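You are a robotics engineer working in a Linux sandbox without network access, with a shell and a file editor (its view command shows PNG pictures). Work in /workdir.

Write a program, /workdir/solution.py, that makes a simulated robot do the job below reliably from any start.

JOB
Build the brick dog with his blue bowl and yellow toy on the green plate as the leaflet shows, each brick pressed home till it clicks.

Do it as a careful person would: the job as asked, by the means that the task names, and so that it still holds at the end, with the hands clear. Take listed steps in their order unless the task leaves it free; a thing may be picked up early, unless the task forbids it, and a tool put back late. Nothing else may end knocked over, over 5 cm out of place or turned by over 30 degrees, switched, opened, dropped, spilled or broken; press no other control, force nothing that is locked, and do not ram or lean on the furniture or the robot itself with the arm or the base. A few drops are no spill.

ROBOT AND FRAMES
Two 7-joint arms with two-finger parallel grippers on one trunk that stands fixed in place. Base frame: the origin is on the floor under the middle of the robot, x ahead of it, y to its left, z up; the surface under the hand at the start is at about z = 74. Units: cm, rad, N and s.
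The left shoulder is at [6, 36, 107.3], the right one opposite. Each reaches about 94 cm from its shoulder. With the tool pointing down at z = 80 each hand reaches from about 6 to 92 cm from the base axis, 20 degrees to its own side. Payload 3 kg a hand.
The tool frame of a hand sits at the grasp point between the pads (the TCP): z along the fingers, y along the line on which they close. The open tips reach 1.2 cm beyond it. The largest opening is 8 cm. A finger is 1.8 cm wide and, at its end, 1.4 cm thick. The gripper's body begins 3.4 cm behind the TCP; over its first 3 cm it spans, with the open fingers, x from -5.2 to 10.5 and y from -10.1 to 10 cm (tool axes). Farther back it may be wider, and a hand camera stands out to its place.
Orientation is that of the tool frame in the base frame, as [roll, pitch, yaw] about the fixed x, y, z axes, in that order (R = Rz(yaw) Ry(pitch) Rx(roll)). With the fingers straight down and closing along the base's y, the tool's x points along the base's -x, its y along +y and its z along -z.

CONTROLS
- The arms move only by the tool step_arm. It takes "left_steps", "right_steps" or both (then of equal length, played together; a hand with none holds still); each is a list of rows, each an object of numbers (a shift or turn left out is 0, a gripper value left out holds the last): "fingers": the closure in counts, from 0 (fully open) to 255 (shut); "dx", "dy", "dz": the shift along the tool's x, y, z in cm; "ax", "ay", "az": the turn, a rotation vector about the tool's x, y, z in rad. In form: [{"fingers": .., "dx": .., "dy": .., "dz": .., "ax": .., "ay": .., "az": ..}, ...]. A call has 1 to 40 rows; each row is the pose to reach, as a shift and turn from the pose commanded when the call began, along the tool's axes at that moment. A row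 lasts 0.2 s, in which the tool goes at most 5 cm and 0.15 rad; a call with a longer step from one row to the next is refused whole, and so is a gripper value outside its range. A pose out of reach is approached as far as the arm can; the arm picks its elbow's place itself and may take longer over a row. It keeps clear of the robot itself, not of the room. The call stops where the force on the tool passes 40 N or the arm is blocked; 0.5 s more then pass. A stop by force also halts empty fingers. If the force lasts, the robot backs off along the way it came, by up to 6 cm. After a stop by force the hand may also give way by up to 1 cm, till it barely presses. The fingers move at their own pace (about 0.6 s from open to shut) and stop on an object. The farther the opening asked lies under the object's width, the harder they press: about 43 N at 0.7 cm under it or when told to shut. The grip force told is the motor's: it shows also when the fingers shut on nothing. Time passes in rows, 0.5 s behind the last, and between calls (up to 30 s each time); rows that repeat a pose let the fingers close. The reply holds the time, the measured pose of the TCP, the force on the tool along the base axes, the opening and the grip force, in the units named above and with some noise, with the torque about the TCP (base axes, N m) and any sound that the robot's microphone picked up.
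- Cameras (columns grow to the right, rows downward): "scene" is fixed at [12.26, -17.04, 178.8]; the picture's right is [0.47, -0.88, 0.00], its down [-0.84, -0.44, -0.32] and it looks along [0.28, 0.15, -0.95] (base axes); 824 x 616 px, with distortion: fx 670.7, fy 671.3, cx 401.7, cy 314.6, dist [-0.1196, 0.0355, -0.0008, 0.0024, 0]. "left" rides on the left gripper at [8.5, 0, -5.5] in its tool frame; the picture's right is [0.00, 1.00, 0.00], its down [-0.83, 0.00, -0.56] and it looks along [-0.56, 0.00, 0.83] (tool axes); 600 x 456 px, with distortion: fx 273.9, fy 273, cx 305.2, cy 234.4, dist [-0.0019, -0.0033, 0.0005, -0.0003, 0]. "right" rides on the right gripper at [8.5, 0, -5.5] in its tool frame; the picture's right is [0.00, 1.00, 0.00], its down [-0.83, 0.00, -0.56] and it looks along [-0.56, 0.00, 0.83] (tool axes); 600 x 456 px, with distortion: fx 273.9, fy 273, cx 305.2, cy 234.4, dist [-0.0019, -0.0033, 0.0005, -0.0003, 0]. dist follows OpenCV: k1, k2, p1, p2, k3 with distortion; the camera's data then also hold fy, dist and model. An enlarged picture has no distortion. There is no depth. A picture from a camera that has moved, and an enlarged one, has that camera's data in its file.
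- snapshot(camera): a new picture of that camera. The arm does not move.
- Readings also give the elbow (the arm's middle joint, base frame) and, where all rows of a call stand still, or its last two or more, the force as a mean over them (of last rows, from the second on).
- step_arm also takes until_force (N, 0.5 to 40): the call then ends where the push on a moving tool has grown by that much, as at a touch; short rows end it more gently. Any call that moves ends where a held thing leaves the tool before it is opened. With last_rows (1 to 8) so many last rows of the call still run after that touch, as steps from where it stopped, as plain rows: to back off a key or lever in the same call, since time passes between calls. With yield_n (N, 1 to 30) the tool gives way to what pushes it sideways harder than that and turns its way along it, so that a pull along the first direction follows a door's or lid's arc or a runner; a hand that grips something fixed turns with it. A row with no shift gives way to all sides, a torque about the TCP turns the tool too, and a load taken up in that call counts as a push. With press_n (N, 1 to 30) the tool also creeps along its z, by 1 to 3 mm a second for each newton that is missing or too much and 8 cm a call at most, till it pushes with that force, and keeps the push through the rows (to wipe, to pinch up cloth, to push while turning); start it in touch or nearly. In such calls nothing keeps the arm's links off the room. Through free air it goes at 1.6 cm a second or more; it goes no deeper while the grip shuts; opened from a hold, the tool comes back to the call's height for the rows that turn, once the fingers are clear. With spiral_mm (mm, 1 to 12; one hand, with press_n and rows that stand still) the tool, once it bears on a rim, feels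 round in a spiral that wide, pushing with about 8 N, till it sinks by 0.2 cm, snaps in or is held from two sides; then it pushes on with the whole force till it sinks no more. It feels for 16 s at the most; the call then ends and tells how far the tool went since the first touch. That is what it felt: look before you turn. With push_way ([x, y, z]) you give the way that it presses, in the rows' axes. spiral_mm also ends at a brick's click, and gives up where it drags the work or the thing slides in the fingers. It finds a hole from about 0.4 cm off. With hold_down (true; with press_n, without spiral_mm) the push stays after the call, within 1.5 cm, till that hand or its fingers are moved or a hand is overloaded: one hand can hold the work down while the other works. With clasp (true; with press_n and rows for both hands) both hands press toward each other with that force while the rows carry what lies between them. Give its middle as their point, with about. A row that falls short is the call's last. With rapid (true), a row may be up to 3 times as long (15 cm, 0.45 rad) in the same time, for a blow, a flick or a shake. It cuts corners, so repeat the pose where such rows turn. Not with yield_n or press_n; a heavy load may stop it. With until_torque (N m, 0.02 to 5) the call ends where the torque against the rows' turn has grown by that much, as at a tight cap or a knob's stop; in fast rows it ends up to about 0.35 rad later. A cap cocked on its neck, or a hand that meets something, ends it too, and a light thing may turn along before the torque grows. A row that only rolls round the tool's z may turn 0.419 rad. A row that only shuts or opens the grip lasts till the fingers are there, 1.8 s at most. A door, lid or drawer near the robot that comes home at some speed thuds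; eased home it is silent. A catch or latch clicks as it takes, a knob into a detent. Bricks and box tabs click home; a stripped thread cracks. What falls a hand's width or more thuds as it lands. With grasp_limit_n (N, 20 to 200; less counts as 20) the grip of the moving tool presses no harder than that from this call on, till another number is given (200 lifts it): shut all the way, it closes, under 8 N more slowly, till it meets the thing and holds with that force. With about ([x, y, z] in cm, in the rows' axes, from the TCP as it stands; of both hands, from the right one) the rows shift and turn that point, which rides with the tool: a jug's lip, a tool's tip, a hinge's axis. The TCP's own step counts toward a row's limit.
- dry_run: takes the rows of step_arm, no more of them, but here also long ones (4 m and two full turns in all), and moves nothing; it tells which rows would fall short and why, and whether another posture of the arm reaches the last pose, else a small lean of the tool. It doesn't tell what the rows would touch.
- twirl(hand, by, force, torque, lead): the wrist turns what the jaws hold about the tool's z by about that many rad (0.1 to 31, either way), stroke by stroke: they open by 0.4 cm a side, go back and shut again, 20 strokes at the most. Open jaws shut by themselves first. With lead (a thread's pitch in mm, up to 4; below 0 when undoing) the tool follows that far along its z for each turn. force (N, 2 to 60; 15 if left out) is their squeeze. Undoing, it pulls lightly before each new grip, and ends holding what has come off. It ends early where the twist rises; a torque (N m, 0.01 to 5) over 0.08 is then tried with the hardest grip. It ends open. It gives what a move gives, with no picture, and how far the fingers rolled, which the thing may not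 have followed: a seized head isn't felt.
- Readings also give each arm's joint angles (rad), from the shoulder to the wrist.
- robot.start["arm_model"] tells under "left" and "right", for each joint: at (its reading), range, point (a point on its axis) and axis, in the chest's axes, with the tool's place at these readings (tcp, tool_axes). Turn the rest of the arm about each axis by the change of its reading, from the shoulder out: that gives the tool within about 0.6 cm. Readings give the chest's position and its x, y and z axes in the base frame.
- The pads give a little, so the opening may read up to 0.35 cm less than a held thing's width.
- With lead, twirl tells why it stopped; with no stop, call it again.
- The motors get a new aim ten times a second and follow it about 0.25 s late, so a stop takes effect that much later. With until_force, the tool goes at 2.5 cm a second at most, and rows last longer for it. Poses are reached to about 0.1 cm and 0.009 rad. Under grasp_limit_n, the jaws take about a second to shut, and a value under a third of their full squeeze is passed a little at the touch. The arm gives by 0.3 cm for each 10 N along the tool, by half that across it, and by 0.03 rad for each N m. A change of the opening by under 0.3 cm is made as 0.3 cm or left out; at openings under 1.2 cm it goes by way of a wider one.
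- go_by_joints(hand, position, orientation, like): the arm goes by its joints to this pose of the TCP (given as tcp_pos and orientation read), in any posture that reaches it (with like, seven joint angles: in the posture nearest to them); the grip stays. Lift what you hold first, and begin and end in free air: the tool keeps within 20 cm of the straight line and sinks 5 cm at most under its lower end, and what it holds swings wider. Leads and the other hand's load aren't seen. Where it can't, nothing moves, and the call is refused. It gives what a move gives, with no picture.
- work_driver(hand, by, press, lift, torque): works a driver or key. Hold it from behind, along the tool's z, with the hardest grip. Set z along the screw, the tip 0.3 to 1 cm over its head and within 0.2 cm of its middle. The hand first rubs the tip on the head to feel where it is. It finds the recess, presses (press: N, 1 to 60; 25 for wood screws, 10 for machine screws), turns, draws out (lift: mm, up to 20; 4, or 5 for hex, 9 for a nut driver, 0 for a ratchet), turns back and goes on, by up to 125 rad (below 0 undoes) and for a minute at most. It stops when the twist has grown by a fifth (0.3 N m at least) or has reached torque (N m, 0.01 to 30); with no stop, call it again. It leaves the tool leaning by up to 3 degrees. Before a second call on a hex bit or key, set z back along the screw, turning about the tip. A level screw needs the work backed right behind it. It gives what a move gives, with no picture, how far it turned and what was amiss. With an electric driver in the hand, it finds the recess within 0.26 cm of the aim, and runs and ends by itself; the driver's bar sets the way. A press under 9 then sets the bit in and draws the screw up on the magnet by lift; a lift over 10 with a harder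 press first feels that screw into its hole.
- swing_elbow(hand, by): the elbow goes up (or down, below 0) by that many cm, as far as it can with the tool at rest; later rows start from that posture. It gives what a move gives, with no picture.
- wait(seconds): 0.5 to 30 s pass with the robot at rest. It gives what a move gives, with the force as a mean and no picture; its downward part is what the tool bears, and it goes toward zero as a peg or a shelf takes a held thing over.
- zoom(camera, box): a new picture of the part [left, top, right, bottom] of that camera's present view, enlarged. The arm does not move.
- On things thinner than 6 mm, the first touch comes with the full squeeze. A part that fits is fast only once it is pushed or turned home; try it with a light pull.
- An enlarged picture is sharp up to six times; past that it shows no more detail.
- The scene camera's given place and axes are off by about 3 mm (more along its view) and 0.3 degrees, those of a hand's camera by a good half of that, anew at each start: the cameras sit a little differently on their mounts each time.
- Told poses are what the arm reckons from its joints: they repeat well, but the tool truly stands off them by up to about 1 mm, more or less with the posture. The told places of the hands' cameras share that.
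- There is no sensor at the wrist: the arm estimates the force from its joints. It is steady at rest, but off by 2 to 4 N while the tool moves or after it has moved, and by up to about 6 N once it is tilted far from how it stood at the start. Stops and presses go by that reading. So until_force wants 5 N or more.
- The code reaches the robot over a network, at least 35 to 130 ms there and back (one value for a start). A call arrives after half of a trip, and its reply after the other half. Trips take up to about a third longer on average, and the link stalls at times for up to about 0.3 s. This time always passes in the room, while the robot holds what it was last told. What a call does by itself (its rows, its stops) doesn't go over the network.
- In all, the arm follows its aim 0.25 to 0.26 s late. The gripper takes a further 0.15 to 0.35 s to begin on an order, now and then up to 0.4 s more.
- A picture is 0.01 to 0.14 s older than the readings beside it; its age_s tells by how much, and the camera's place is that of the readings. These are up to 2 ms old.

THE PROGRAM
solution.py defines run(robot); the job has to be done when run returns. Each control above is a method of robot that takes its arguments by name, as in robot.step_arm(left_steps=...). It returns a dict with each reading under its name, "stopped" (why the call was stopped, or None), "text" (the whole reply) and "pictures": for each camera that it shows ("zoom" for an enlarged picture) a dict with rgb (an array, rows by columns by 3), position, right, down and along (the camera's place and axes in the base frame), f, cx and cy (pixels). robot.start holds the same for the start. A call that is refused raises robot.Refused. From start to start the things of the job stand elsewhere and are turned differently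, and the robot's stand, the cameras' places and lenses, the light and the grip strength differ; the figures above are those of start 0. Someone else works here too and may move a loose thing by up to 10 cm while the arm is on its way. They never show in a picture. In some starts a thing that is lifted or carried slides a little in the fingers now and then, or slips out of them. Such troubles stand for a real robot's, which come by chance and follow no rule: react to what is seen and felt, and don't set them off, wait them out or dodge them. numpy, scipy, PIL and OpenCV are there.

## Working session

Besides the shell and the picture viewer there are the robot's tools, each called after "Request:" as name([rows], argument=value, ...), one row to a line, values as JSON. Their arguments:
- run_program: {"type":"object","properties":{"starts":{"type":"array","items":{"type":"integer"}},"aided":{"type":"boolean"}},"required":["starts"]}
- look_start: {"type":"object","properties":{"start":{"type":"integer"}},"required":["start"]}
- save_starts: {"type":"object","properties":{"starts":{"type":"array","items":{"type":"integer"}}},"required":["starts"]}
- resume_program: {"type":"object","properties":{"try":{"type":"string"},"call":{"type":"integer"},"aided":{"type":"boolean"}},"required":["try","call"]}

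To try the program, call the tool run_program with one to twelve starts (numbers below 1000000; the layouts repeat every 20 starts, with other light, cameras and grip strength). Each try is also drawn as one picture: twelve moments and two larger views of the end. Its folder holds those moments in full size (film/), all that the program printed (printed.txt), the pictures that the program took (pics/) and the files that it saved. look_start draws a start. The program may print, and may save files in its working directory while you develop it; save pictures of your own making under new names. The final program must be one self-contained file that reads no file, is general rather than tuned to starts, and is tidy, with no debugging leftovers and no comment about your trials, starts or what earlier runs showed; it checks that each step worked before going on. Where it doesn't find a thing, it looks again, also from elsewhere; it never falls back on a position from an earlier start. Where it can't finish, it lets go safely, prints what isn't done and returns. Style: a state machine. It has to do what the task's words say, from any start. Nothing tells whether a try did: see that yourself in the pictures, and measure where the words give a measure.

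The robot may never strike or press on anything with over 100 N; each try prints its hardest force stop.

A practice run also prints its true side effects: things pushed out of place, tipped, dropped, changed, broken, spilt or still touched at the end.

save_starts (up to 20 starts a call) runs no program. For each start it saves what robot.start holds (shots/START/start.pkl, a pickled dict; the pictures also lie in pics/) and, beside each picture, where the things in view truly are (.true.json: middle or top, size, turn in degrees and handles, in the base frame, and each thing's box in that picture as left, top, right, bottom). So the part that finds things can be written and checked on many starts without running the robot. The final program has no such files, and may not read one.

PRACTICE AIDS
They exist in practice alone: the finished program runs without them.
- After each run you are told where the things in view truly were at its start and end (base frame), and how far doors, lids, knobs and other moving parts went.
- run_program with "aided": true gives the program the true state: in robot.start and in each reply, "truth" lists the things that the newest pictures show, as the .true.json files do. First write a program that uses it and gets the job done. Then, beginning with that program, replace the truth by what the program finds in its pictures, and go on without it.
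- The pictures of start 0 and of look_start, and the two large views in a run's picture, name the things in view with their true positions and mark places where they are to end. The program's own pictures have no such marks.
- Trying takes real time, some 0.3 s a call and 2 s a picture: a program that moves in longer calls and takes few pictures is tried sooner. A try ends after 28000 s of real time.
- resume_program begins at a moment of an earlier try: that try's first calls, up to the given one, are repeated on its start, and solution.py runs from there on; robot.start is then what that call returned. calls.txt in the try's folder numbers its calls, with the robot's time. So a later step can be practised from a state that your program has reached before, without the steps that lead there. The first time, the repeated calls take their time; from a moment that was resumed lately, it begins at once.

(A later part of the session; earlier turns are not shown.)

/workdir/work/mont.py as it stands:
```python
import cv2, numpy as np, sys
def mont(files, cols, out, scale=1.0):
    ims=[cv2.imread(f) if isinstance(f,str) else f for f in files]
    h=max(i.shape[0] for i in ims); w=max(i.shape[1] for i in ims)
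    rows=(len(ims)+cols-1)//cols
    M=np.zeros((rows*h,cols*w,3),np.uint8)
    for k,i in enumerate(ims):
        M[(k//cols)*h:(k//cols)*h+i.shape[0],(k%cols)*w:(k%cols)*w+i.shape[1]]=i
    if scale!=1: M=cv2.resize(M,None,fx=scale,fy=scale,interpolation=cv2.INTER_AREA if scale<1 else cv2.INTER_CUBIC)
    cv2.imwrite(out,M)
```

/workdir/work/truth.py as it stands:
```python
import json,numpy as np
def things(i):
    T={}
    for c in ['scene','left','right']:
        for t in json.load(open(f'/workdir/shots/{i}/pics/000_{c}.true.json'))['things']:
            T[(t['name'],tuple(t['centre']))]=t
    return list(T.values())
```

Request:
run_program(starts=[1,2,4,7,9,10,12,14,16,19])

```text
start 1: the program ran to its end; ended at 11 s after 31 calls; force stops 0; side effects: none; picture: runs/007_start1/film.png
truly, at the start (base frame, cm): green base plate middle [41.7, -22.4, 74.5], turned -161.0 degrees; white two-by-two brick middle [57.0, -34.9, 75.2], turned -19.0 degrees; white two-by-two brick middle [57.0, -45.5, 75.2], turned -112.0 degrees; blue two-by-two brick middle [60.6, -19.3, 75.2], turned -25.0 degrees; yellow two-by-two brick middle [38.7, 7.7, 75.2], turned -64.0 degrees; brown two-by-eight building plate middle [68.1, -41.1, 74.5], turned -115.0 degrees; orange two-by-two building plate middle [56.4, -2.6, 74.5], turned -121.0 degrees; brown two-by-four brick middle [39.6, -52.9, 75.2], turned 131.0 degrees; white two-by-two brick middle [42.8, -39.8, 75.2], turned -97.0 degrees; brown two-by-two brick middle [45.4, -8.0, 75.2], turned -151.0 degrees; black two-by-two building plate middle [35.5, -9.4, 74.5], turned -112.0 degrees; red two-by-two building plate middle [44.6, -64.5, 74.5], turned 42.0 degrees; brown one-by-two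 brick middle [42.1, 14.1, 75.2], turned 147.0 degrees; beige two-by-three brick middle [64.7, 17.5, 75.2], turned -32.0 degrees; white one-by-two building plate middle [49.5, -47.9, 74.5], turned 5.0 degrees; black one-by-two building plate middle [58.6, 8.9, 74.5], turned -78.0 degrees
truly, at the end (base frame, cm): green base plate middle [41.7, -22.4, 74.5], turned -161.0 degrees; white two-by-two brick middle [57.0, -34.9, 75.2], turned -19.0 degrees; white two-by-two brick middle [57.0, -45.5, 75.2], turned -112.0 degrees; blue two-by-two brick middle [60.6, -19.3, 75.2], turned -25.0 degrees; yellow two-by-two brick middle [38.7, 7.7, 75.2], turned -64.0 degrees; brown two-by-eight building plate middle [68.1, -41.1, 74.5], turned -115.0 degrees; orange two-by-two building plate middle [56.4, -2.6, 74.5], turned -121.0 degrees; brown two-by-four brick middle [39.6, -52.9, 75.2], turned 131.0 degrees; white two-by-two brick middle [42.8, -39.8, 75.2], turned -97.0 degrees; brown two-by-two brick middle [45.4, -8.0, 75.2], turned -151.0 degrees; black two-by-two building plate middle [35.5, -9.4, 74.5], turned -112.0 degrees; red two-by-two building plate middle [44.6, -64.5, 74.5], turned 42.0 degrees; brown one-by-two brick middle [42.1, 14.1, 75.2], turned 147.0 degrees; beige two-by-three brick middle [64.7, 17.5, 75.2], turned -32.0 degrees; white one-by-two building plate middle [49.5, -47.9, 74.5], turned 5.0 degrees; black one-by-two building plate middle [58.6, 8.9, 74.5], turned -78.0 degrees

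start 2: the program ran to its end; ended at 8 s after 31 calls; force stops 0; side effects: none; picture: runs/007_start2/film.png
truly, at the start (base frame, cm): green base plate middle [45.3, -21.6, 74.5], turned -140.0 degrees; white two-by-two brick middle [46.5, -45.4, 75.2], turned 20.0 degrees; white two-by-two brick middle [32.5, -47.6, 75.2], turned -110.0 degrees; blue two-by-two brick middle [32.5, -56.4, 75.2], turned 82.0 degrees; yellow two-by-two brick middle [60.9, -5.6, 75.2], turned -146.0 degrees; brown two-by-eight building plate middle [66.9, -43.8, 74.5], turned -19.0 degrees; orange two-by-two building plate middle [37.1, 3.0, 74.5], turned 38.0 degrees; brown two-by-four brick middle [60.4, -25.8, 75.2], turned 71.0 degrees; white two-by-two brick middle [31.3, -17.0, 75.2], turned 11.0 degrees; brown two-by-two brick middle [52.5, 0.0, 75.2], turned -138.0 degrees; black two-by-two building plate middle [46.0, 6.4, 74.5], turned -147.0 degrees; red two-by-two building plate middle [33.8, -41.9, 74.5], turned -16.0 degrees; white one-by-two building plate middle [54.6, -44.2, 74.5], turned -157.0 degrees; brown two-by-two brick middle [57.0, 8.1, 75.2], turned 147.0 degrees; black one-by-two brick middle [63.2, 1.2, 75.2], turned -155.0 degrees; leaflet middle [77.0, -13.7, 87.3], turned -91.0 degrees
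truly, at the end (base frame, cm): green base plate middle [45.3, -21.6, 74.5], turned -140.0 degrees; white two-by-two brick middle [46.5, -45.4, 75.2], turned 20.0 degrees; white two-by-two brick middle [32.5, -47.6, 75.2], turned -110.0 degrees; blue two-by-two brick middle [32.5, -56.4, 75.2], turned 82.0 degrees; yellow two-by-two brick middle [60.9, -5.6, 75.2], turned -146.0 degrees; brown two-by-eight building plate middle [66.9, -43.8, 74.5], turned -19.0 degrees; orange two-by-two building plate middle [37.1, 3.0, 74.5], turned 38.0 degrees; brown two-by-four brick middle [60.4, -25.8, 75.2], turned 71.0 degrees; white two-by-two brick middle [31.3, -17.0, 75.2], turned 11.0 degrees; brown two-by-two brick middle [52.5, 0.0, 75.2], turned -138.0 degrees; black two-by-two building plate middle [46.0, 6.4, 74.5], turned -147.0 degrees; red two-by-two building plate middle [33.8, -41.9, 74.5], turned -16.0 degrees; brown one-by-two brick middle [34.8, 23.6, 75.2], turned 57.0 degrees; beige two-by-three brick middle [38.8, 15.6, 75.2], turned 46.0 degrees; white one-by-two building plate middle [54.6, -44.2, 74.5], turned -157.0 degrees; black one-by-two building plate middle [39.6, 23.7, 74.5], turned 112.0 degrees

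start 4: the program ran to its end; ended at 8 s after 31 calls; force stops 0; side effects: none; picture: runs/007_start4/film.png
truly, at the start (base frame, cm): green base plate middle [55.9, 2.9, 74.5], turned 87.0 degrees; white two-by-two brick middle [64.6, -23.7, 75.2], turned 33.0 degrees; white two-by-two brick middle [45.4, -4.3, 75.2], turned 23.0 degrees; blue two-by-two brick middle [56.6, -17.8, 75.2], turned -37.0 degrees; yellow two-by-two brick middle [70.1, 2.1, 75.2], turned 134.0 degrees; brown two-by-eight building plate middle [48.5, -31.1, 74.5], turned 95.0 degrees; orange two-by-two building plate middle [37.3, 16.6, 74.5], turned 118.0 degrees; brown two-by-four brick middle [38.8, -26.6, 75.2], turned -16.0 degrees; white two-by-two brick middle [57.4, -45.9, 75.2], turned 1.0 degrees; brown two-by-two brick middle [60.7, 35.2, 75.2], turned -151.0 degrees; black two-by-two building plate middle [45.5, 10.8, 74.5], turned 67.0 degrees; red two-by-two building plate middle [55.3, -39.8, 74.5], turned -69.0 degrees; brown one-by-two brick middle [43.5, 34.6, 75.2], turned -25.0 degrees; beige two-by-three brick middle [52.0, 28.4, 75.2], turned 70.0 degrees; white one-by-two building plate middle [49.0, -13.2, 74.5], turned -10.0 degrees; black one-by-two building plate middle [46.0, 41.1, 74.5], turned 76.0 degrees
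truly, at the end (base frame, cm): green base plate middle [55.9, 2.9, 74.5], turned 87.0 degrees; white two-by-two brick middle [64.6, -23.7, 75.2], turned 33.0 degrees; white two-by-two brick middle [45.4, -4.3, 75.2], turned 23.0 degrees; blue two-by-two brick middle [56.6, -17.8, 75.2], turned -37.0 degrees; yellow two-by-two brick middle [70.1, 2.1, 75.2], turned 134.0 degrees; brown two-by-eight building plate middle [48.5, -31.1, 74.5], turned 95.0 degrees; orange two-by-two building plate middle [37.3, 16.6, 74.5], turned 118.0 degrees; brown two-by-four brick middle [38.8, -26.6, 75.2], turned -16.0 degrees; white two-by-two brick middle [57.4, -45.9, 75.2], turned 1.0 degrees; brown two-by-two brick middle [60.7, 35.2, 75.2], turned -151.0 degrees; black two-by-two building plate middle [45.5, 10.8, 74.5], turned 67.0 degrees; red two-by-two building plate middle [55.3, -39.8, 74.5], turned -69.0 degrees; brown one-by-two brick middle [43.5, 34.6, 75.2], turned -25.0 degrees; beige two-by-three brick middle [52.0, 28.4, 75.2], turned 70.0 degrees; white one-by-two building plate middle [49.0, -13.2, 74.5], turned -10.0 degrees; black one-by-two building plate middle [46.0, 41.1, 74.5], turned 76.0 degrees

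start 7: the program ran to its end; ended at 8 s after 31 calls; force stops 0; side effects: none; picture: runs/007_start7/film.png
truly, at the start (base frame, cm): green base plate middle [57.2, -7.6, 74.5], turned 6.0 degrees; white two-by-two brick middle [59.5, -28.7, 75.2], turned -163.0 degrees; white two-by-two brick middle [53.9, -40.4, 75.2], turned 153.0 degrees; blue two-by-two brick middle [76.0, -29.0, 75.2], turned -78.0 degrees; yellow two-by-two brick middle [67.2, -22.7, 75.2], turned -5.0 degrees; brown two-by-eight building plate middle [61.3, -54.5, 74.5], turned 161.0 degrees; orange two-by-two building plate middle [68.6, -17.2, 74.5], turned -128.0 degrees; brown two-by-four brick middle [49.1, -34.3, 75.2], turned -165.0 degrees; white two-by-two brick middle [47.0, -18.7, 75.2], turned -14.0 degrees; brown two-by-two brick middle [53.5, 19.9, 75.2], turned 15.0 degrees; black two-by-two building plate middle [70.2, 24.7, 74.5], turned 11.0 degrees; red two-by-two building plate middle [44.2, -46.8, 74.5], turned -76.0 degrees; brown one-by-two brick middle [55.8, 30.9, 75.2], turned -165.0 degrees; beige two-by-three brick middle [66.6, 2.9, 75.2], turned 56.0 degrees; white one-by-two building plate middle [60.0, -17.1, 74.5], turned -175.0 degrees; black one-by-two building plate middle [43.9, 6.9, 74.5], turned 89.0 degrees
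truly, at the end (base frame, cm): green base plate middle [57.2, -7.6, 74.5], turned 6.0 degrees; white two-by-two brick middle [59.5, -28.7, 75.2], turned -163.0 degrees; white two-by-two brick middle [53.9, -40.4, 75.2], turned 153.0 degrees; blue two-by-two brick middle [76.0, -29.0, 75.2], turned -78.0 degrees; yellow two-by-two brick middle [67.2, -22.7, 75.2], turned -5.0 degrees; brown two-by-eight building plate middle [61.3, -54.5, 74.5], turned 161.0 degrees; orange two-by-two building plate middle [68.6, -17.2, 74.5], turned -128.0 degrees; brown two-by-four brick middle [49.1, -34.3, 75.2], turned -165.0 degrees; white two-by-two brick middle [47.0, -18.7, 75.2], turned -14.0 degrees; brown two-by-two brick middle [53.5, 19.9, 75.2], turned 15.0 degrees; black two-by-two building plate middle [70.2, 24.7, 74.5], turned 11.0 degrees; red two-by-two building plate middle [44.2, -46.8, 74.5], turned -76.0 degrees; brown one-by-two brick middle [55.8, 30.9, 75.2], turned -165.0 degrees; beige two-by-three brick middle [66.6, 2.9, 75.2], turned 56.0 degrees; white one-by-two building plate middle [60.0, -17.1, 74.5], turned -175.0 degrees; black one-by-two building plate middle [43.9, 6.9, 74.5], turned 89.0 degrees

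start 9: the program ran to its end; ended at 9 s after 31 calls; force stops 0; side effects: none; picture: runs/007_start9/film.png
truly, at the start (base frame, cm): green base plate middle [55.4, -3.1, 74.5], turned -98.0 degrees; white two-by-two brick middle [65.4, -20.3, 75.2], turned 106.0 degrees; white two-by-two brick middle [61.3, -29.9, 75.2], turned 133.0 degrees; blue two-by-two brick middle [37.0, -28.5, 75.2], turned -82.0 degrees; yellow two-by-two brick middle [42.2, -0.4, 75.2], turned -59.0 degrees; brown two-by-eight building plate middle [59.2, -41.4, 74.5], turned -178.0 degrees; orange two-by-two building plate middle [48.7, 13.8, 74.5], turned -9.0 degrees; brown two-by-four brick middle [57.4, -21.5, 75.2], turned -152.0 degrees; white two-by-two brick middle [43.2, -28.4, 75.2], turned -17.0 degrees; brown two-by-two brick middle [68.5, -7.3, 75.2], turned 27.0 degrees; black two-by-two building plate middle [45.9, 33.5, 74.5], turned -135.0 degrees; red two-by-two building plate middle [48.9, -46.9, 74.5], turned -63.0 degrees; brown one-by-two brick middle [65.9, 8.9, 75.2], turned -141.0 degrees; beige two-by-three brick middle [55.7, 14.6, 75.2], turned 97.0 degrees; white one-by-two building plate middle [48.6, -36.5, 74.5], turned 113.0 degrees; black one-by-two building plate middle [54.7, 25.3, 74.5], turned -103.0 degrees
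truly, at the end (base frame, cm): green base plate middle [55.4, -3.1, 74.5], turned -98.0 degrees; white two-by-two brick middle [65.4, -20.3, 75.2], turned 106.0 degrees; white two-by-two brick middle [61.3, -29.9, 75.2], turned 133.0 degrees; blue two-by-two brick middle [37.0, -28.5, 75.2], turned -82.0 degrees; yellow two-by-two brick middle [42.2, -0.4, 75.2], turned -59.0 degrees; brown two-by-eight building plate middle [59.2, -41.4, 74.5], turned -178.0 degrees; orange two-by-two building plate middle [48.7, 13.8, 74.5], turned -9.0 degrees; brown two-by-four brick middle [57.4, -21.5, 75.2], turned -152.0 degrees; white two-by-two brick middle [43.2, -28.4, 75.2], turned -17.0 degrees; brown two-by-two brick middle [68.5, -7.3, 75.2], turned 27.0 degrees; black two-by-two building plate middle [45.9, 33.5, 74.5], turned -135.0 degrees; red two-by-two building plate middle [48.9, -46.9, 74.5], turned -63.0 degrees; brown one-by-two brick middle [65.9, 8.9, 75.2], turned -141.0 degrees; beige two-by-three brick middle [55.7, 14.6, 75.2], turned 97.0 degrees; white one-by-two building plate middle [48.6, -36.5, 74.5], turned 113.0 degrees; black one-by-two building plate middle [54.7, 25.3, 74.5], turned -103.0 degrees

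start 10: the program ran to its end; ended at 8 s after 31 calls; force stops 0; side effects: none; picture: runs/007_start10/film.png
truly, at the start (base frame, cm): green base plate middle [62.7, -17.0, 74.5], turned 87.0 degrees; white two-by-two brick middle [43.6, -23.9, 75.2], turned -50.0 degrees; white two-by-two brick middle [54.7, 5.9, 75.2], turned 123.0 degrees; blue two-by-two brick middle [36.8, -6.8, 75.2], turned 53.0 degrees; yellow two-by-two brick middle [35.3, -0.6, 75.2], turned 53.0 degrees; brown two-by-eight building plate middle [50.6, -28.7, 74.5], turned 92.0 degrees; orange two-by-two building plate middle [40.8, 48.1, 74.5], turned 48.0 degrees; brown two-by-four brick middle [46.8, 5.8, 75.2], turned -149.0 degrees; white two-by-two brick middle [46.6, -12.1, 75.2], turned 92.0 degrees; brown two-by-two brick middle [54.4, 33.4, 75.2], turned -146.0 degrees; black two-by-two building plate middle [44.9, 14.7, 74.5], turned 46.0 degrees; red two-by-two building plate middle [29.8, -9.9, 74.5], turned -16.0 degrees; brown one-by-two brick middle [61.3, 11.1, 75.2], turned 149.0 degrees; beige two-by-three brick middle [37.6, 18.0, 75.2], turned -2.0 degrees; white one-by-two building plate middle [41.3, -18.1, 74.5], turned 96.0 degrees; black one-by-two building plate middle [60.2, 22.7, 74.5], turned -72.0 degrees
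truly, at the end (base frame, cm): green base plate middle [62.7, -17.0, 74.5], turned 87.0 degrees; white two-by-two brick middle [43.6, -23.9, 75.2], turned -50.0 degrees; white two-by-two brick middle [54.7, 5.9, 75.2], turned 123.0 degrees; blue two-by-two brick middle [36.8, -6.8, 75.2], turned 53.0 degrees; yellow two-by-two brick middle [35.3, -0.6, 75.2], turned 53.0 degrees; brown two-by-eight building plate middle [50.6, -28.7, 74.5], turned 92.0 degrees; orange two-by-two building plate middle [40.8, 48.1, 74.5], turned 48.0 degrees; brown two-by-four brick middle [46.8, 5.8, 75.2], turned -149.0 degrees; white two-by-two brick middle [46.6, -12.1, 75.2], turned 92.0 degrees; brown two-by-two brick middle [54.4, 33.4, 75.2], turned -146.0 degrees; black two-by-two building plate middle [44.9, 14.7, 74.5], turned 46.0 degrees; red two-by-two building plate middle [29.8, -9.9, 74.5], turned -16.0 degrees; brown one-by-two brick middle [61.3, 11.1, 75.2], turned 149.0 degrees; beige two-by-three brick middle [37.6, 18.0, 75.2], turned -2.0 degrees; white one-by-two building plate middle [41.3, -18.1, 74.5], turned 96.0 degrees; black one-by-two building plate middle [60.2, 22.7, 74.5], turned -72.0 degrees

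start 12: the program ran to its end; ended at 9 s after 31 calls; force stops 0; side effects: none; picture: runs/007_start12/film.png
truly, at the start (base frame, cm): green base plate middle [63.0, -24.3, 74.5], turned 170.0 degrees; white two-by-two brick middle [45.4, -26.0, 75.2], turned -83.0 degrees; white two-by-two brick middle [65.0, -34.4, 75.2], turned 170.0 degrees; blue two-by-two brick middle [56.5, -36.4, 75.2], turned -119.0 degrees; yellow two-by-two brick middle [46.7, 20.9, 75.2], turned 101.0 degrees; brown two-by-eight building plate middle [41.0, -38.4, 74.5], turned 33.0 degrees; orange two-by-two building plate middle [56.5, 4.7, 74.5], turned 140.0 degrees; brown two-by-four brick middle [47.4, -58.6, 75.2], turned -92.0 degrees; white two-by-two brick middle [38.3, -14.1, 75.2], turned -153.0 degrees; brown two-by-two brick middle [66.2, -10.6, 75.2], turned -34.0 degrees; black two-by-two building plate middle [50.6, 1.3, 74.5], turned 153.0 degrees; red two-by-two building plate middle [71.8, -52.8, 74.5], turned 178.0 degrees; brown one-by-two brick middle [57.5, -3.2, 75.2], turned -125.0 degrees; beige two-by-three brick middle [40.2, 9.6, 75.2], turned -163.0 degrees; white one-by-two building plate middle [45.4, -11.4, 74.5], turned -113.0 degrees; black one-by-two building plate middle [60.9, 15.6, 74.5], turned -123.0 degrees
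truly, at the end (base frame, cm): green base plate middle [63.0, -24.3, 74.5], turned 170.0 degrees; white two-by-two brick middle [45.4, -26.0, 75.2], turned -83.0 degrees; white two-by-two brick middle [65.0, -34.4, 75.2], turned 170.0 degrees; blue two-by-two brick middle [56.5, -36.4, 75.2], turned -119.0 degrees; yellow two-by-two brick middle [46.7, 20.9, 75.2], turned 101.0 degrees; brown two-by-eight building plate middle [41.0, -38.4, 74.5], turned 33.0 degrees; orange two-by-two building plate middle [56.5, 4.7, 74.5], turned 140.0 degrees; brown two-by-four brick middle [47.4, -58.6, 75.2], turned -92.0 degrees; white two-by-two brick middle [38.3, -14.1, 75.2], turned -153.0 degrees; brown two-by-two brick middle [66.2, -10.6, 75.2], turned -34.0 degrees; black two-by-two building plate middle [50.6, 1.3, 74.5], turned 153.0 degrees; red two-by-two building plate middle [71.8, -52.8, 74.5], turned 178.0 degrees; brown one-by-two brick middle [57.5, -3.2, 75.2], turned -125.0 degrees; beige two-by-three brick middle [40.2, 9.6, 75.2], turned -163.0 degrees; white one-by-two building plate middle [45.4, -11.4, 74.5], turned -113.0 degrees; black one-by-two building plate middle [60.9, 15.6, 74.5], turned -123.0 degrees

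start 14: the program ran to its end; ended at 9 s after 31 calls; force stops 0; side effects: none; picture: runs/007_start14/film.png
truly, at the start (base frame, cm): green base plate middle [49.3, -30.4, 74.5], turned -174.0 degrees; white two-by-two brick middle [60.6, -59.3, 75.2], turned 99.0 degrees; white two-by-two brick middle [35.4, -36.8, 75.2], turned -2.0 degrees; blue two-by-two brick middle [55.0, -67.0, 75.2], turned -174.0 degrees; yellow two-by-two brick middle [33.2, -15.7, 75.2], turned 99.0 degrees; brown two-by-eight building plate middle [61.3, -46.2, 74.5], turned -141.0 degrees; orange two-by-two building plate middle [49.7, -7.8, 74.5], turned 53.0 degrees; brown two-by-four brick middle [32.0, -26.8, 75.2], turned 43.0 degrees; white two-by-two brick middle [28.1, -52.4, 75.2], turned 62.0 degrees; brown two-by-two brick middle [59.7, -7.4, 75.2], turned 79.0 degrees; black two-by-two building plate middle [35.6, 21.3, 74.5], turned 68.0 degrees; red two-by-two building plate middle [45.9, -42.4, 74.5], turned 93.0 degrees; brown one-by-two brick middle [28.9, -2.9, 75.2], turned -84.0 degrees; beige two-by-three brick middle [38.4, -9.4, 75.2], turned 52.0 degrees; white one-by-two building plate middle [49.6, -16.9, 74.5], turned 15.0 degrees; black one-by-two building plate middle [48.9, 24.6, 74.5], turned 105.0 degrees
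truly, at the end (base frame, cm): green base plate middle [49.3, -30.4, 74.5], turned -174.0 degrees; white two-by-two brick middle [60.6, -59.3, 75.2], turned 99.0 degrees; white two-by-two brick middle [35.4, -36.8, 75.2], turned -2.0 degrees; blue two-by-two brick middle [55.0, -67.0, 75.2], turned -174.0 degrees; yellow two-by-two brick middle [33.2, -15.7, 75.2], turned 99.0 degrees; brown two-by-eight building plate middle [61.3, -46.2, 74.5], turned -141.0 degrees; orange two-by-two building plate middle [49.7, -7.8, 74.5], turned 53.0 degrees; brown two-by-four brick middle [32.0, -26.8, 75.2], turned 43.0 degrees; white two-by-two brick middle [28.1, -52.4, 75.2], turned 62.0 degrees; brown two-by-two brick middle [59.7, -7.4, 75.2], turned 79.0 degrees; black two-by-two building plate middle [35.6, 21.3, 74.5], turned 68.0 degrees; red two-by-two building plate middle [45.9, -42.4, 74.5], turned 93.0 degrees; brown one-by-two brick middle [28.9, -2.9, 75.2], turned -84.0 degrees; beige two-by-three brick middle [38.4, -9.4, 75.2], turned 52.0 degrees; white one-by-two building plate middle [49.6, -16.9, 74.5], turned 15.0 degrees; black one-by-two building plate middle [48.9, 24.6, 74.5], turned 105.0 degrees

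start 16: the program ran to its end; ended at 8 s after 31 calls; force stops 0; side effects: none; picture: runs/007_start16/film.png
truly, at the start (base frame, cm): green base plate middle [49.5, -18.6, 74.5], turned -25.0 degrees; white two-by-two brick middle [71.7, -33.6, 75.2], turned 149.0 degrees; white two-by-two brick middle [76.1, -41.1, 75.2], turned -148.0 degrees; blue two-by-two brick middle [54.5, -32.3, 75.2], turned -153.0 degrees; yellow two-by-two brick middle [68.0, -11.8, 75.2], turned 3.0 degrees; brown two-by-eight building plate middle [73.0, -21.0, 74.5], turned -148.0 degrees; orange two-by-two building plate middle [49.1, -0.5, 74.5], turned 150.0 degrees; brown two-by-four brick middle [44.4, -37.3, 75.2], turned 166.0 degrees; white two-by-two brick middle [47.3, -49.9, 75.2], turned 76.0 degrees; brown two-by-two brick middle [47.2, 30.7, 75.2], turned 85.0 degrees; black two-by-two building plate middle [53.2, 6.4, 74.5], turned -16.0 degrees; red two-by-two building plate middle [63.7, -41.2, 74.5], turned 11.0 degrees; brown one-by-two brick middle [55.7, 11.2, 75.2], turned -13.0 degrees; beige two-by-three brick middle [58.7, -2.9, 75.2], turned -1.0 degrees; white one-by-two building plate middle [72.3, -4.3, 74.5], turned 33.0 degrees; black one-by-two building plate middle [70.0, 15.1, 74.5], turned 28.0 degrees
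truly, at the end (base frame, cm): green base plate middle [49.5, -18.6, 74.5], turned -25.0 degrees; white two-by-two brick middle [71.7, -33.6, 75.2], turned 149.0 degrees; white two-by-two brick middle [76.1, -41.1, 75.2], turned -148.0 degrees; blue two-by-two brick middle [54.5, -32.3, 75.2], turned -153.0 degrees; yellow two-by-two brick middle [68.0, -11.8, 75.2], turned 3.0 degrees; brown two-by-eight building plate middle [73.0, -21.0, 74.5], turned -148.0 degrees; orange two-by-two building plate middle [49.1, -0.5, 74.5], turned 150.0 degrees; brown two-by-four brick middle [44.4, -37.3, 75.2], turned 166.0 degrees; white two-by-two brick middle [47.3, -49.9, 75.2], turned 76.0 degrees; brown two-by-two brick middle [47.2, 30.7, 75.2], turned 85.0 degrees; black two-by-two building plate middle [53.2, 6.4, 74.5], turned -16.0 degrees; red two-by-two building plate middle [63.7, -41.2, 74.5], turned 11.0 degrees; brown one-by-two brick middle [55.7, 11.2, 75.2], turned -13.0 degrees; beige two-by-three brick middle [58.7, -2.9, 75.2], turned -1.0 degrees; white one-by-two building plate middle [72.3, -4.3, 74.5], turned 33.0 degrees; black one-by-two building plate middle [70.0, 15.1, 74.5], turned 28.0 degrees

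start 19: the program ran to its end; ended at 8 s after 31 calls; force stops 0; side effects: none; picture: runs/007_start19/film.png
truly, at the start (base frame, cm): green base plate middle [58.2, -13.0, 74.5], turned -172.0 degrees; white two-by-two brick middle [39.4, -27.8, 75.2], turned 130.0 degrees; white two-by-two brick middle [32.5, -0.3, 75.2], turned 73.0 degrees; blue two-by-two brick middle [33.1, -27.4, 75.2], turned 54.0 degrees; yellow two-by-two brick middle [51.4, 15.2, 75.2], turned -120.0 degrees; brown two-by-eight building plate middle [63.0, -38.5, 74.5], turned -87.0 degrees; orange two-by-two building plate middle [35.7, 22.1, 74.5], turned -63.0 degrees; brown two-by-four brick middle [63.8, -26.4, 75.2], turned 54.0 degrees; white two-by-two brick middle [45.5, -26.6, 75.2], turned -161.0 degrees; brown two-by-two brick middle [62.8, 1.1, 75.2], turned -139.0 degrees; black two-by-two building plate middle [50.7, -2.1, 74.5], turned -43.0 degrees; red two-by-two building plate middle [38.3, -6.9, 74.5], turned -87.0 degrees; brown one-by-two brick middle [40.3, 0.7, 75.2], turned 55.0 degrees; beige two-by-three brick middle [65.0, 27.3, 75.2], turned -110.0 degrees; white one-by-two building plate middle [55.5, -29.9, 74.5], turned -92.0 degrees; black one-by-two building plate middle [33.5, 7.5, 74.5], turned -36.0 degrees
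truly, at the end (base frame, cm): green base plate middle [58.2, -13.0, 74.5], turned -172.0 degrees; white two-by-two brick middle [39.4, -27.8, 75.2], turned 130.0 degrees; white two-by-two brick middle [32.5, -0.3, 75.2], turned 73.0 degrees; blue two-by-two brick middle [33.1, -27.4, 75.2], turned 54.0 degrees; yellow two-by-two brick middle [51.4, 15.2, 75.2], turned -120.0 degrees; brown two-by-eight building plate middle [63.0, -38.5, 74.5], turned -87.0 degrees; orange two-by-two building plate middle [35.7, 22.1, 74.5], turned -63.0 degrees; brown two-by-four brick middle [63.8, -26.4, 75.2], turned 54.0 degrees; white two-by-two brick middle [45.5, -26.6, 75.2], turned -161.0 degrees; brown two-by-two brick middle [62.8, 1.1, 75.2], turned -139.0 degrees; black two-by-two building plate middle [50.7, -2.1, 74.5], turned -43.0 degrees; red two-by-two building plate middle [38.3, -6.9, 74.5], turned -87.0 degrees; brown one-by-two brick middle [40.3, 0.7, 75.2], turned 55.0 degrees; beige two-by-three brick middle [65.0, 27.3, 75.2], turned -110.0 degrees; white one-by-two building plate middle [55.5, -29.9, 74.5], turned -92.0 degrees; black one-by-two building plate middle [33.5, 7.5, 74.5], turned -36.0 degrees
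```

```bash
cd /workdir/work; python3 -c "
from mont import mont;import glob
f=[]
for s in (4,7,10,12):
    f+=sorted(glob.glob(f'../runs/007_start{s}/p*sv.png'))
mont(f,4,'m0.png',0.75)
"
```

```text
(no output)
```

View /workdir/work/m0.png

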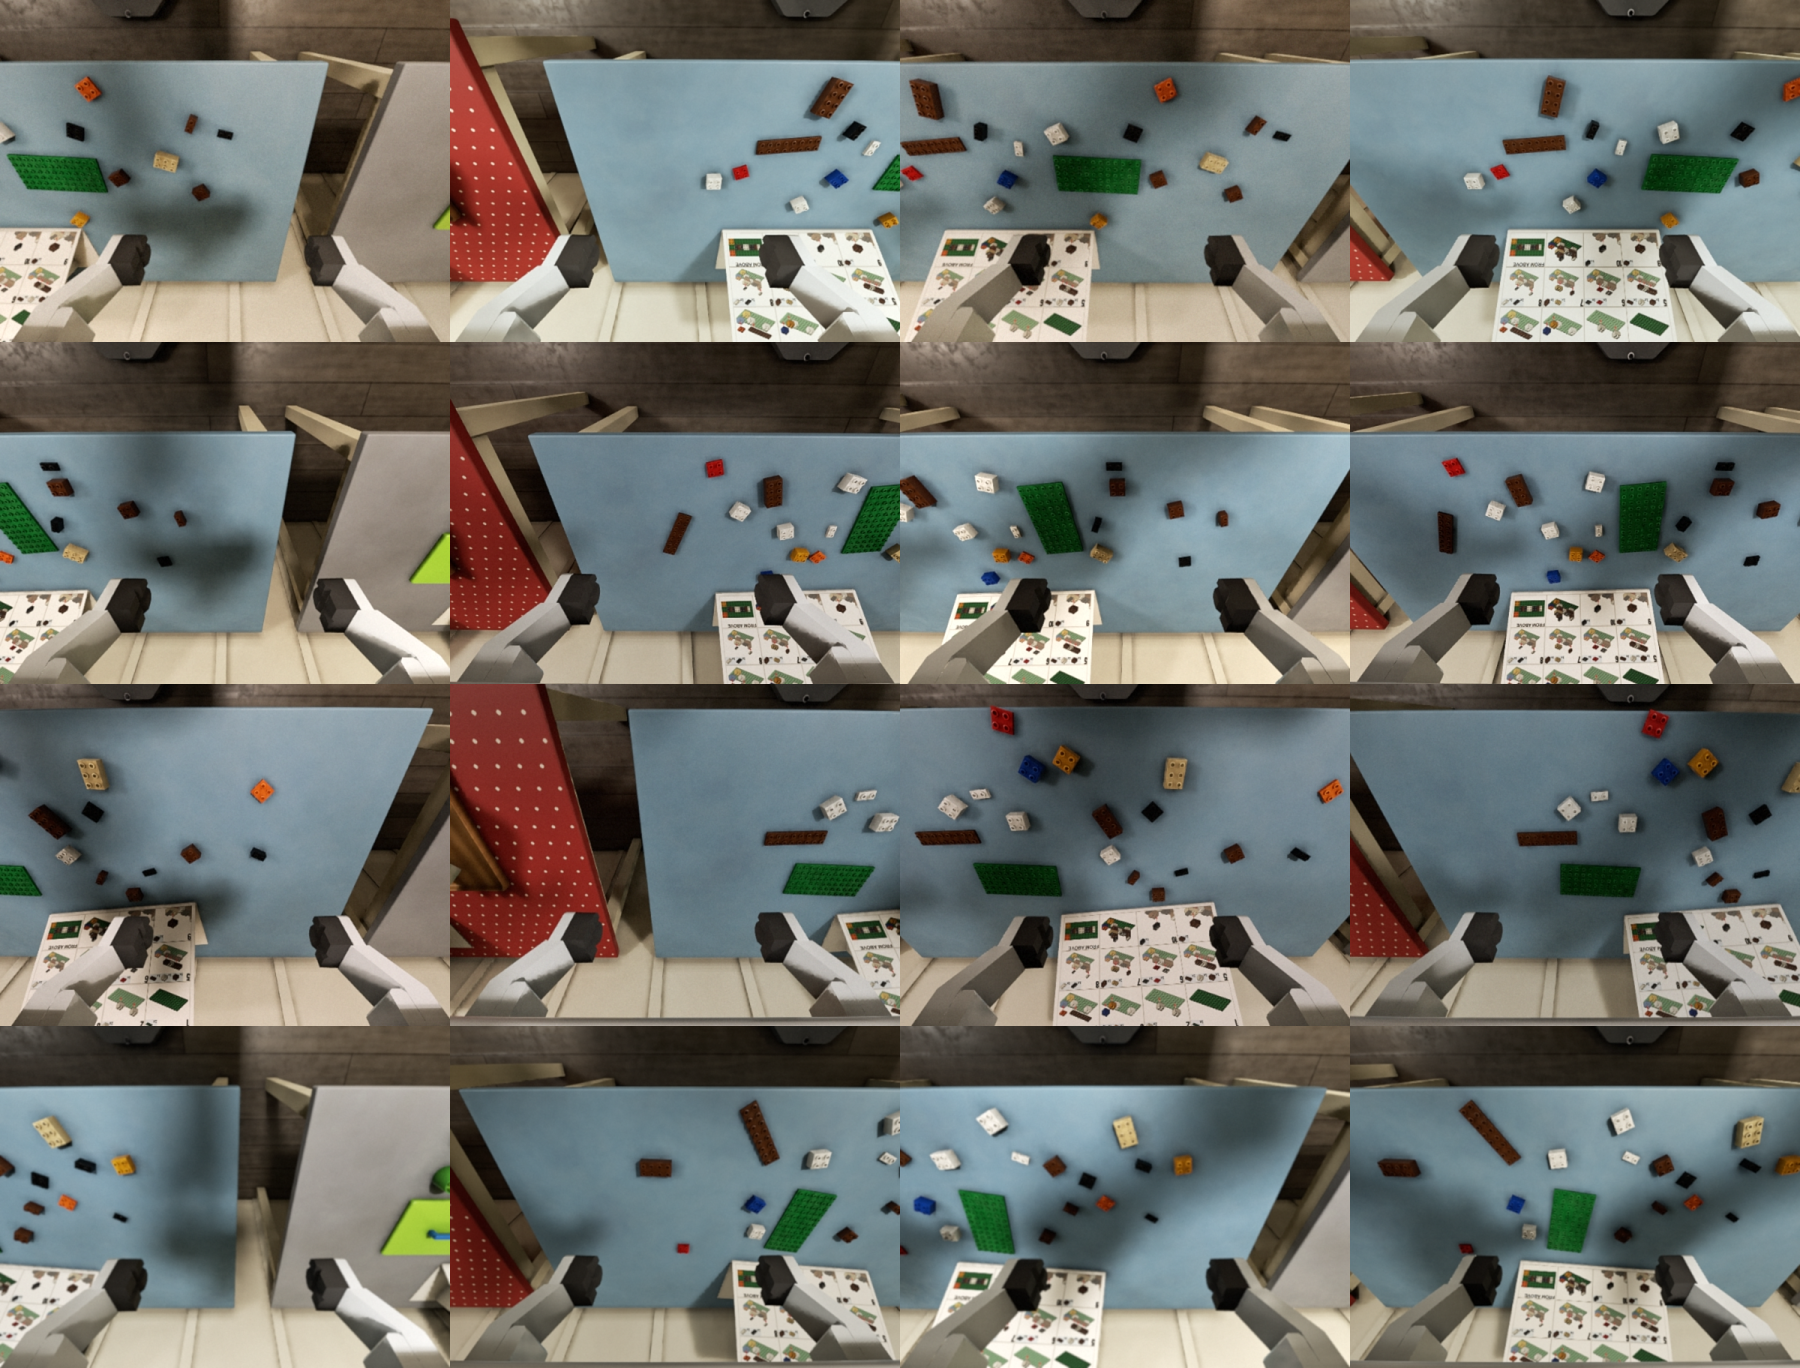

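```bash
cd /workdir
cd work; cat > colstat.py <<'E'
import numpy as np,cv2,pickle,glob
from truth import things
def proj(p,X):
    d=np.atleast_2d(X)-p['position']; z=d@p['along']
    return np.c_[p['cx']+p['f']*(d@p['right'])/z,p['cy']+p['f']*(d@p['down'])/z]
def hull(p,t,grow):
    c=t['centre'];a=np.radians(t['yaw']);R=np.array([[np.cos(a),-np.sin(a)],[np.sin(a),np.cos(a)]])
    P=[[*(R@[sx*(t['size'][0]/2+grow),sy*(t['size'][1]/2+grow)]+c[:2]),z] for sx in(-1,1) for sy in (-1,1) for z in (74,t['foot_top_z'][1]-0.4)]
    return cv2.convexHull(proj(p,np.array(P)).astype(np.float32)).astype(np.int32)
D={}
rng=np.random.default_rng(0)
for s in (1,2,4,7,9,10,12,14,16,19):
    T=[t for t in things(s) if t['name']!='leaflet']
    for f in glob.glob(f'../runs/007_start{s}/p*zm.pkl'):
        p,r=pickle.load(open(f,'rb')); im=cv2.GaussianBlur(p['rgb'].astype(np.float32),(0,0),1)
        L=np.log(im+8)
        blue=(L[...,2]-L[...,0]>0.12)&(im[...,1]>50)
        if blue.mean()<0.2: continue
        ref=np.median(L[blue],0)
        F=L-ref
        F=np.stack([F[...,0]-F[...,1],F[...,2]-F[...,1],F.mean(2)],-1)
        D.setdefault('ref',[]).append([[ref[0]-ref[1],ref[2]-ref[1],ref.mean()]])
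        near=np.zeros(im.shape[:2],np.uint8);obj=near.copy()
        for t in T:
            m=np.zeros(im.shape[:2],np.uint8); cv2.fillConvexPoly(m,hull(p,t,-0.4),1)
            if p['cy']<150: m[190:]=0
            if t['centre'][0]>70: continue
            v=F[m>0]
            if len(v)>30: D.setdefault(t['name'].split()[0],[]).append(v[rng.integers(len(v),size=60)])
            cv2.fillConvexPoly(obj,hull(p,t,0.6),1)
            if 38<t['centre'][0]<62: cv2.fillConvexPoly(near,hull(p,t,1.6),1)
        v=F[(near>0)&(obj==0)]
        if len(v): D.setdefault('table',[]).append(v[rng.integers(len(v),size=300)])
cols=dict(table=(255,200,120),white=(160,160,160),black=(0,0,0),brown=(20,60,120),red=(0,0,255),orange=(0,128,255),yellow=(0,220,220),beige=(130,190,210),blue=(255,0,0),green=(0,160,0))
im=np.full((700,1400,3),255,np.uint8)
for k in np.arange(-2,2.1,.5):
    cv2.line(im,(int(230+k*180),0),(int(230+k*180),700),(225,225,225));cv2.line(im,(int(930+k*180),0),(int(930+k*180),700),(225,225,225))
    cv2.line(im,(0,int(250-k*180)),(1400,int(250-k*180)),(225,225,225))
for k,v in D.items():
    v=np.concatenate(v); print(k,len(v),np.round(np.percentile(v,[2,50,98],axis=0).T,2).tolist())
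    if k=='ref':continue
    for a,b,l in v[:: max(1,len(v)//3000)]:
        cv2.circle(im,(int(230+a*180),int(250-b*180)),1,cols[k],-1)
        cv2.circle(im,(int(930+a*180),int(250-l*180)),1,cols[k],-1)
cv2.imwrite('m0.png',im)
E
python3 colstat.py
```

```text
ref 223 [[-0.31, -0.18, -0.13], [0.02, 0.07, 0.16], [4.55, 4.95, 5.19]]
green 6720 [[-1.45, -1.03, -0.5], [-1.3, -0.94, -0.55], [-1.97, -1.05, -0.51]]
yellow 4020 [[0.44, 0.61, 0.79], [-2.09, -1.63, -0.81], [-1.4, -0.57, -0.05]]
brown 16080 [[0.35, 0.75, 1.0], [-0.9, -0.58, -0.13], [-2.1, -1.29, -0.7]]
black 7920 [[-0.02, 0.21, 0.31], [-0.22, -0.11, 0.04], [-2.63, -2.14, -1.0]]
table 60300 [[-0.03, -0.0, 0.04], [-0.03, 0.0, 0.03], [-0.6, -0.01, 0.29]]
beige 3780 [[0.24, 0.33, 0.41], [-0.62, -0.44, -0.3], [-0.76, 0.04, 0.43]]
white 15120 [[0.16, 0.21, 0.25], [-0.22, -0.13, -0.08], [-0.28, 0.34, 0.65]]
red 3600 [[1.3, 2.0, 2.45], [-0.34, -0.23, -0.04], [-1.91, -1.18, -0.57]]
blue 3240 [[-1.03, -0.65, -0.15], [0.51, 0.76, 1.02], [-1.85, -1.01, -0.54]]
orange 4440 [[0.71, 1.03, 1.42], [-1.66, -1.26, -0.57], [-1.47, -0.67, -0.17]]
```

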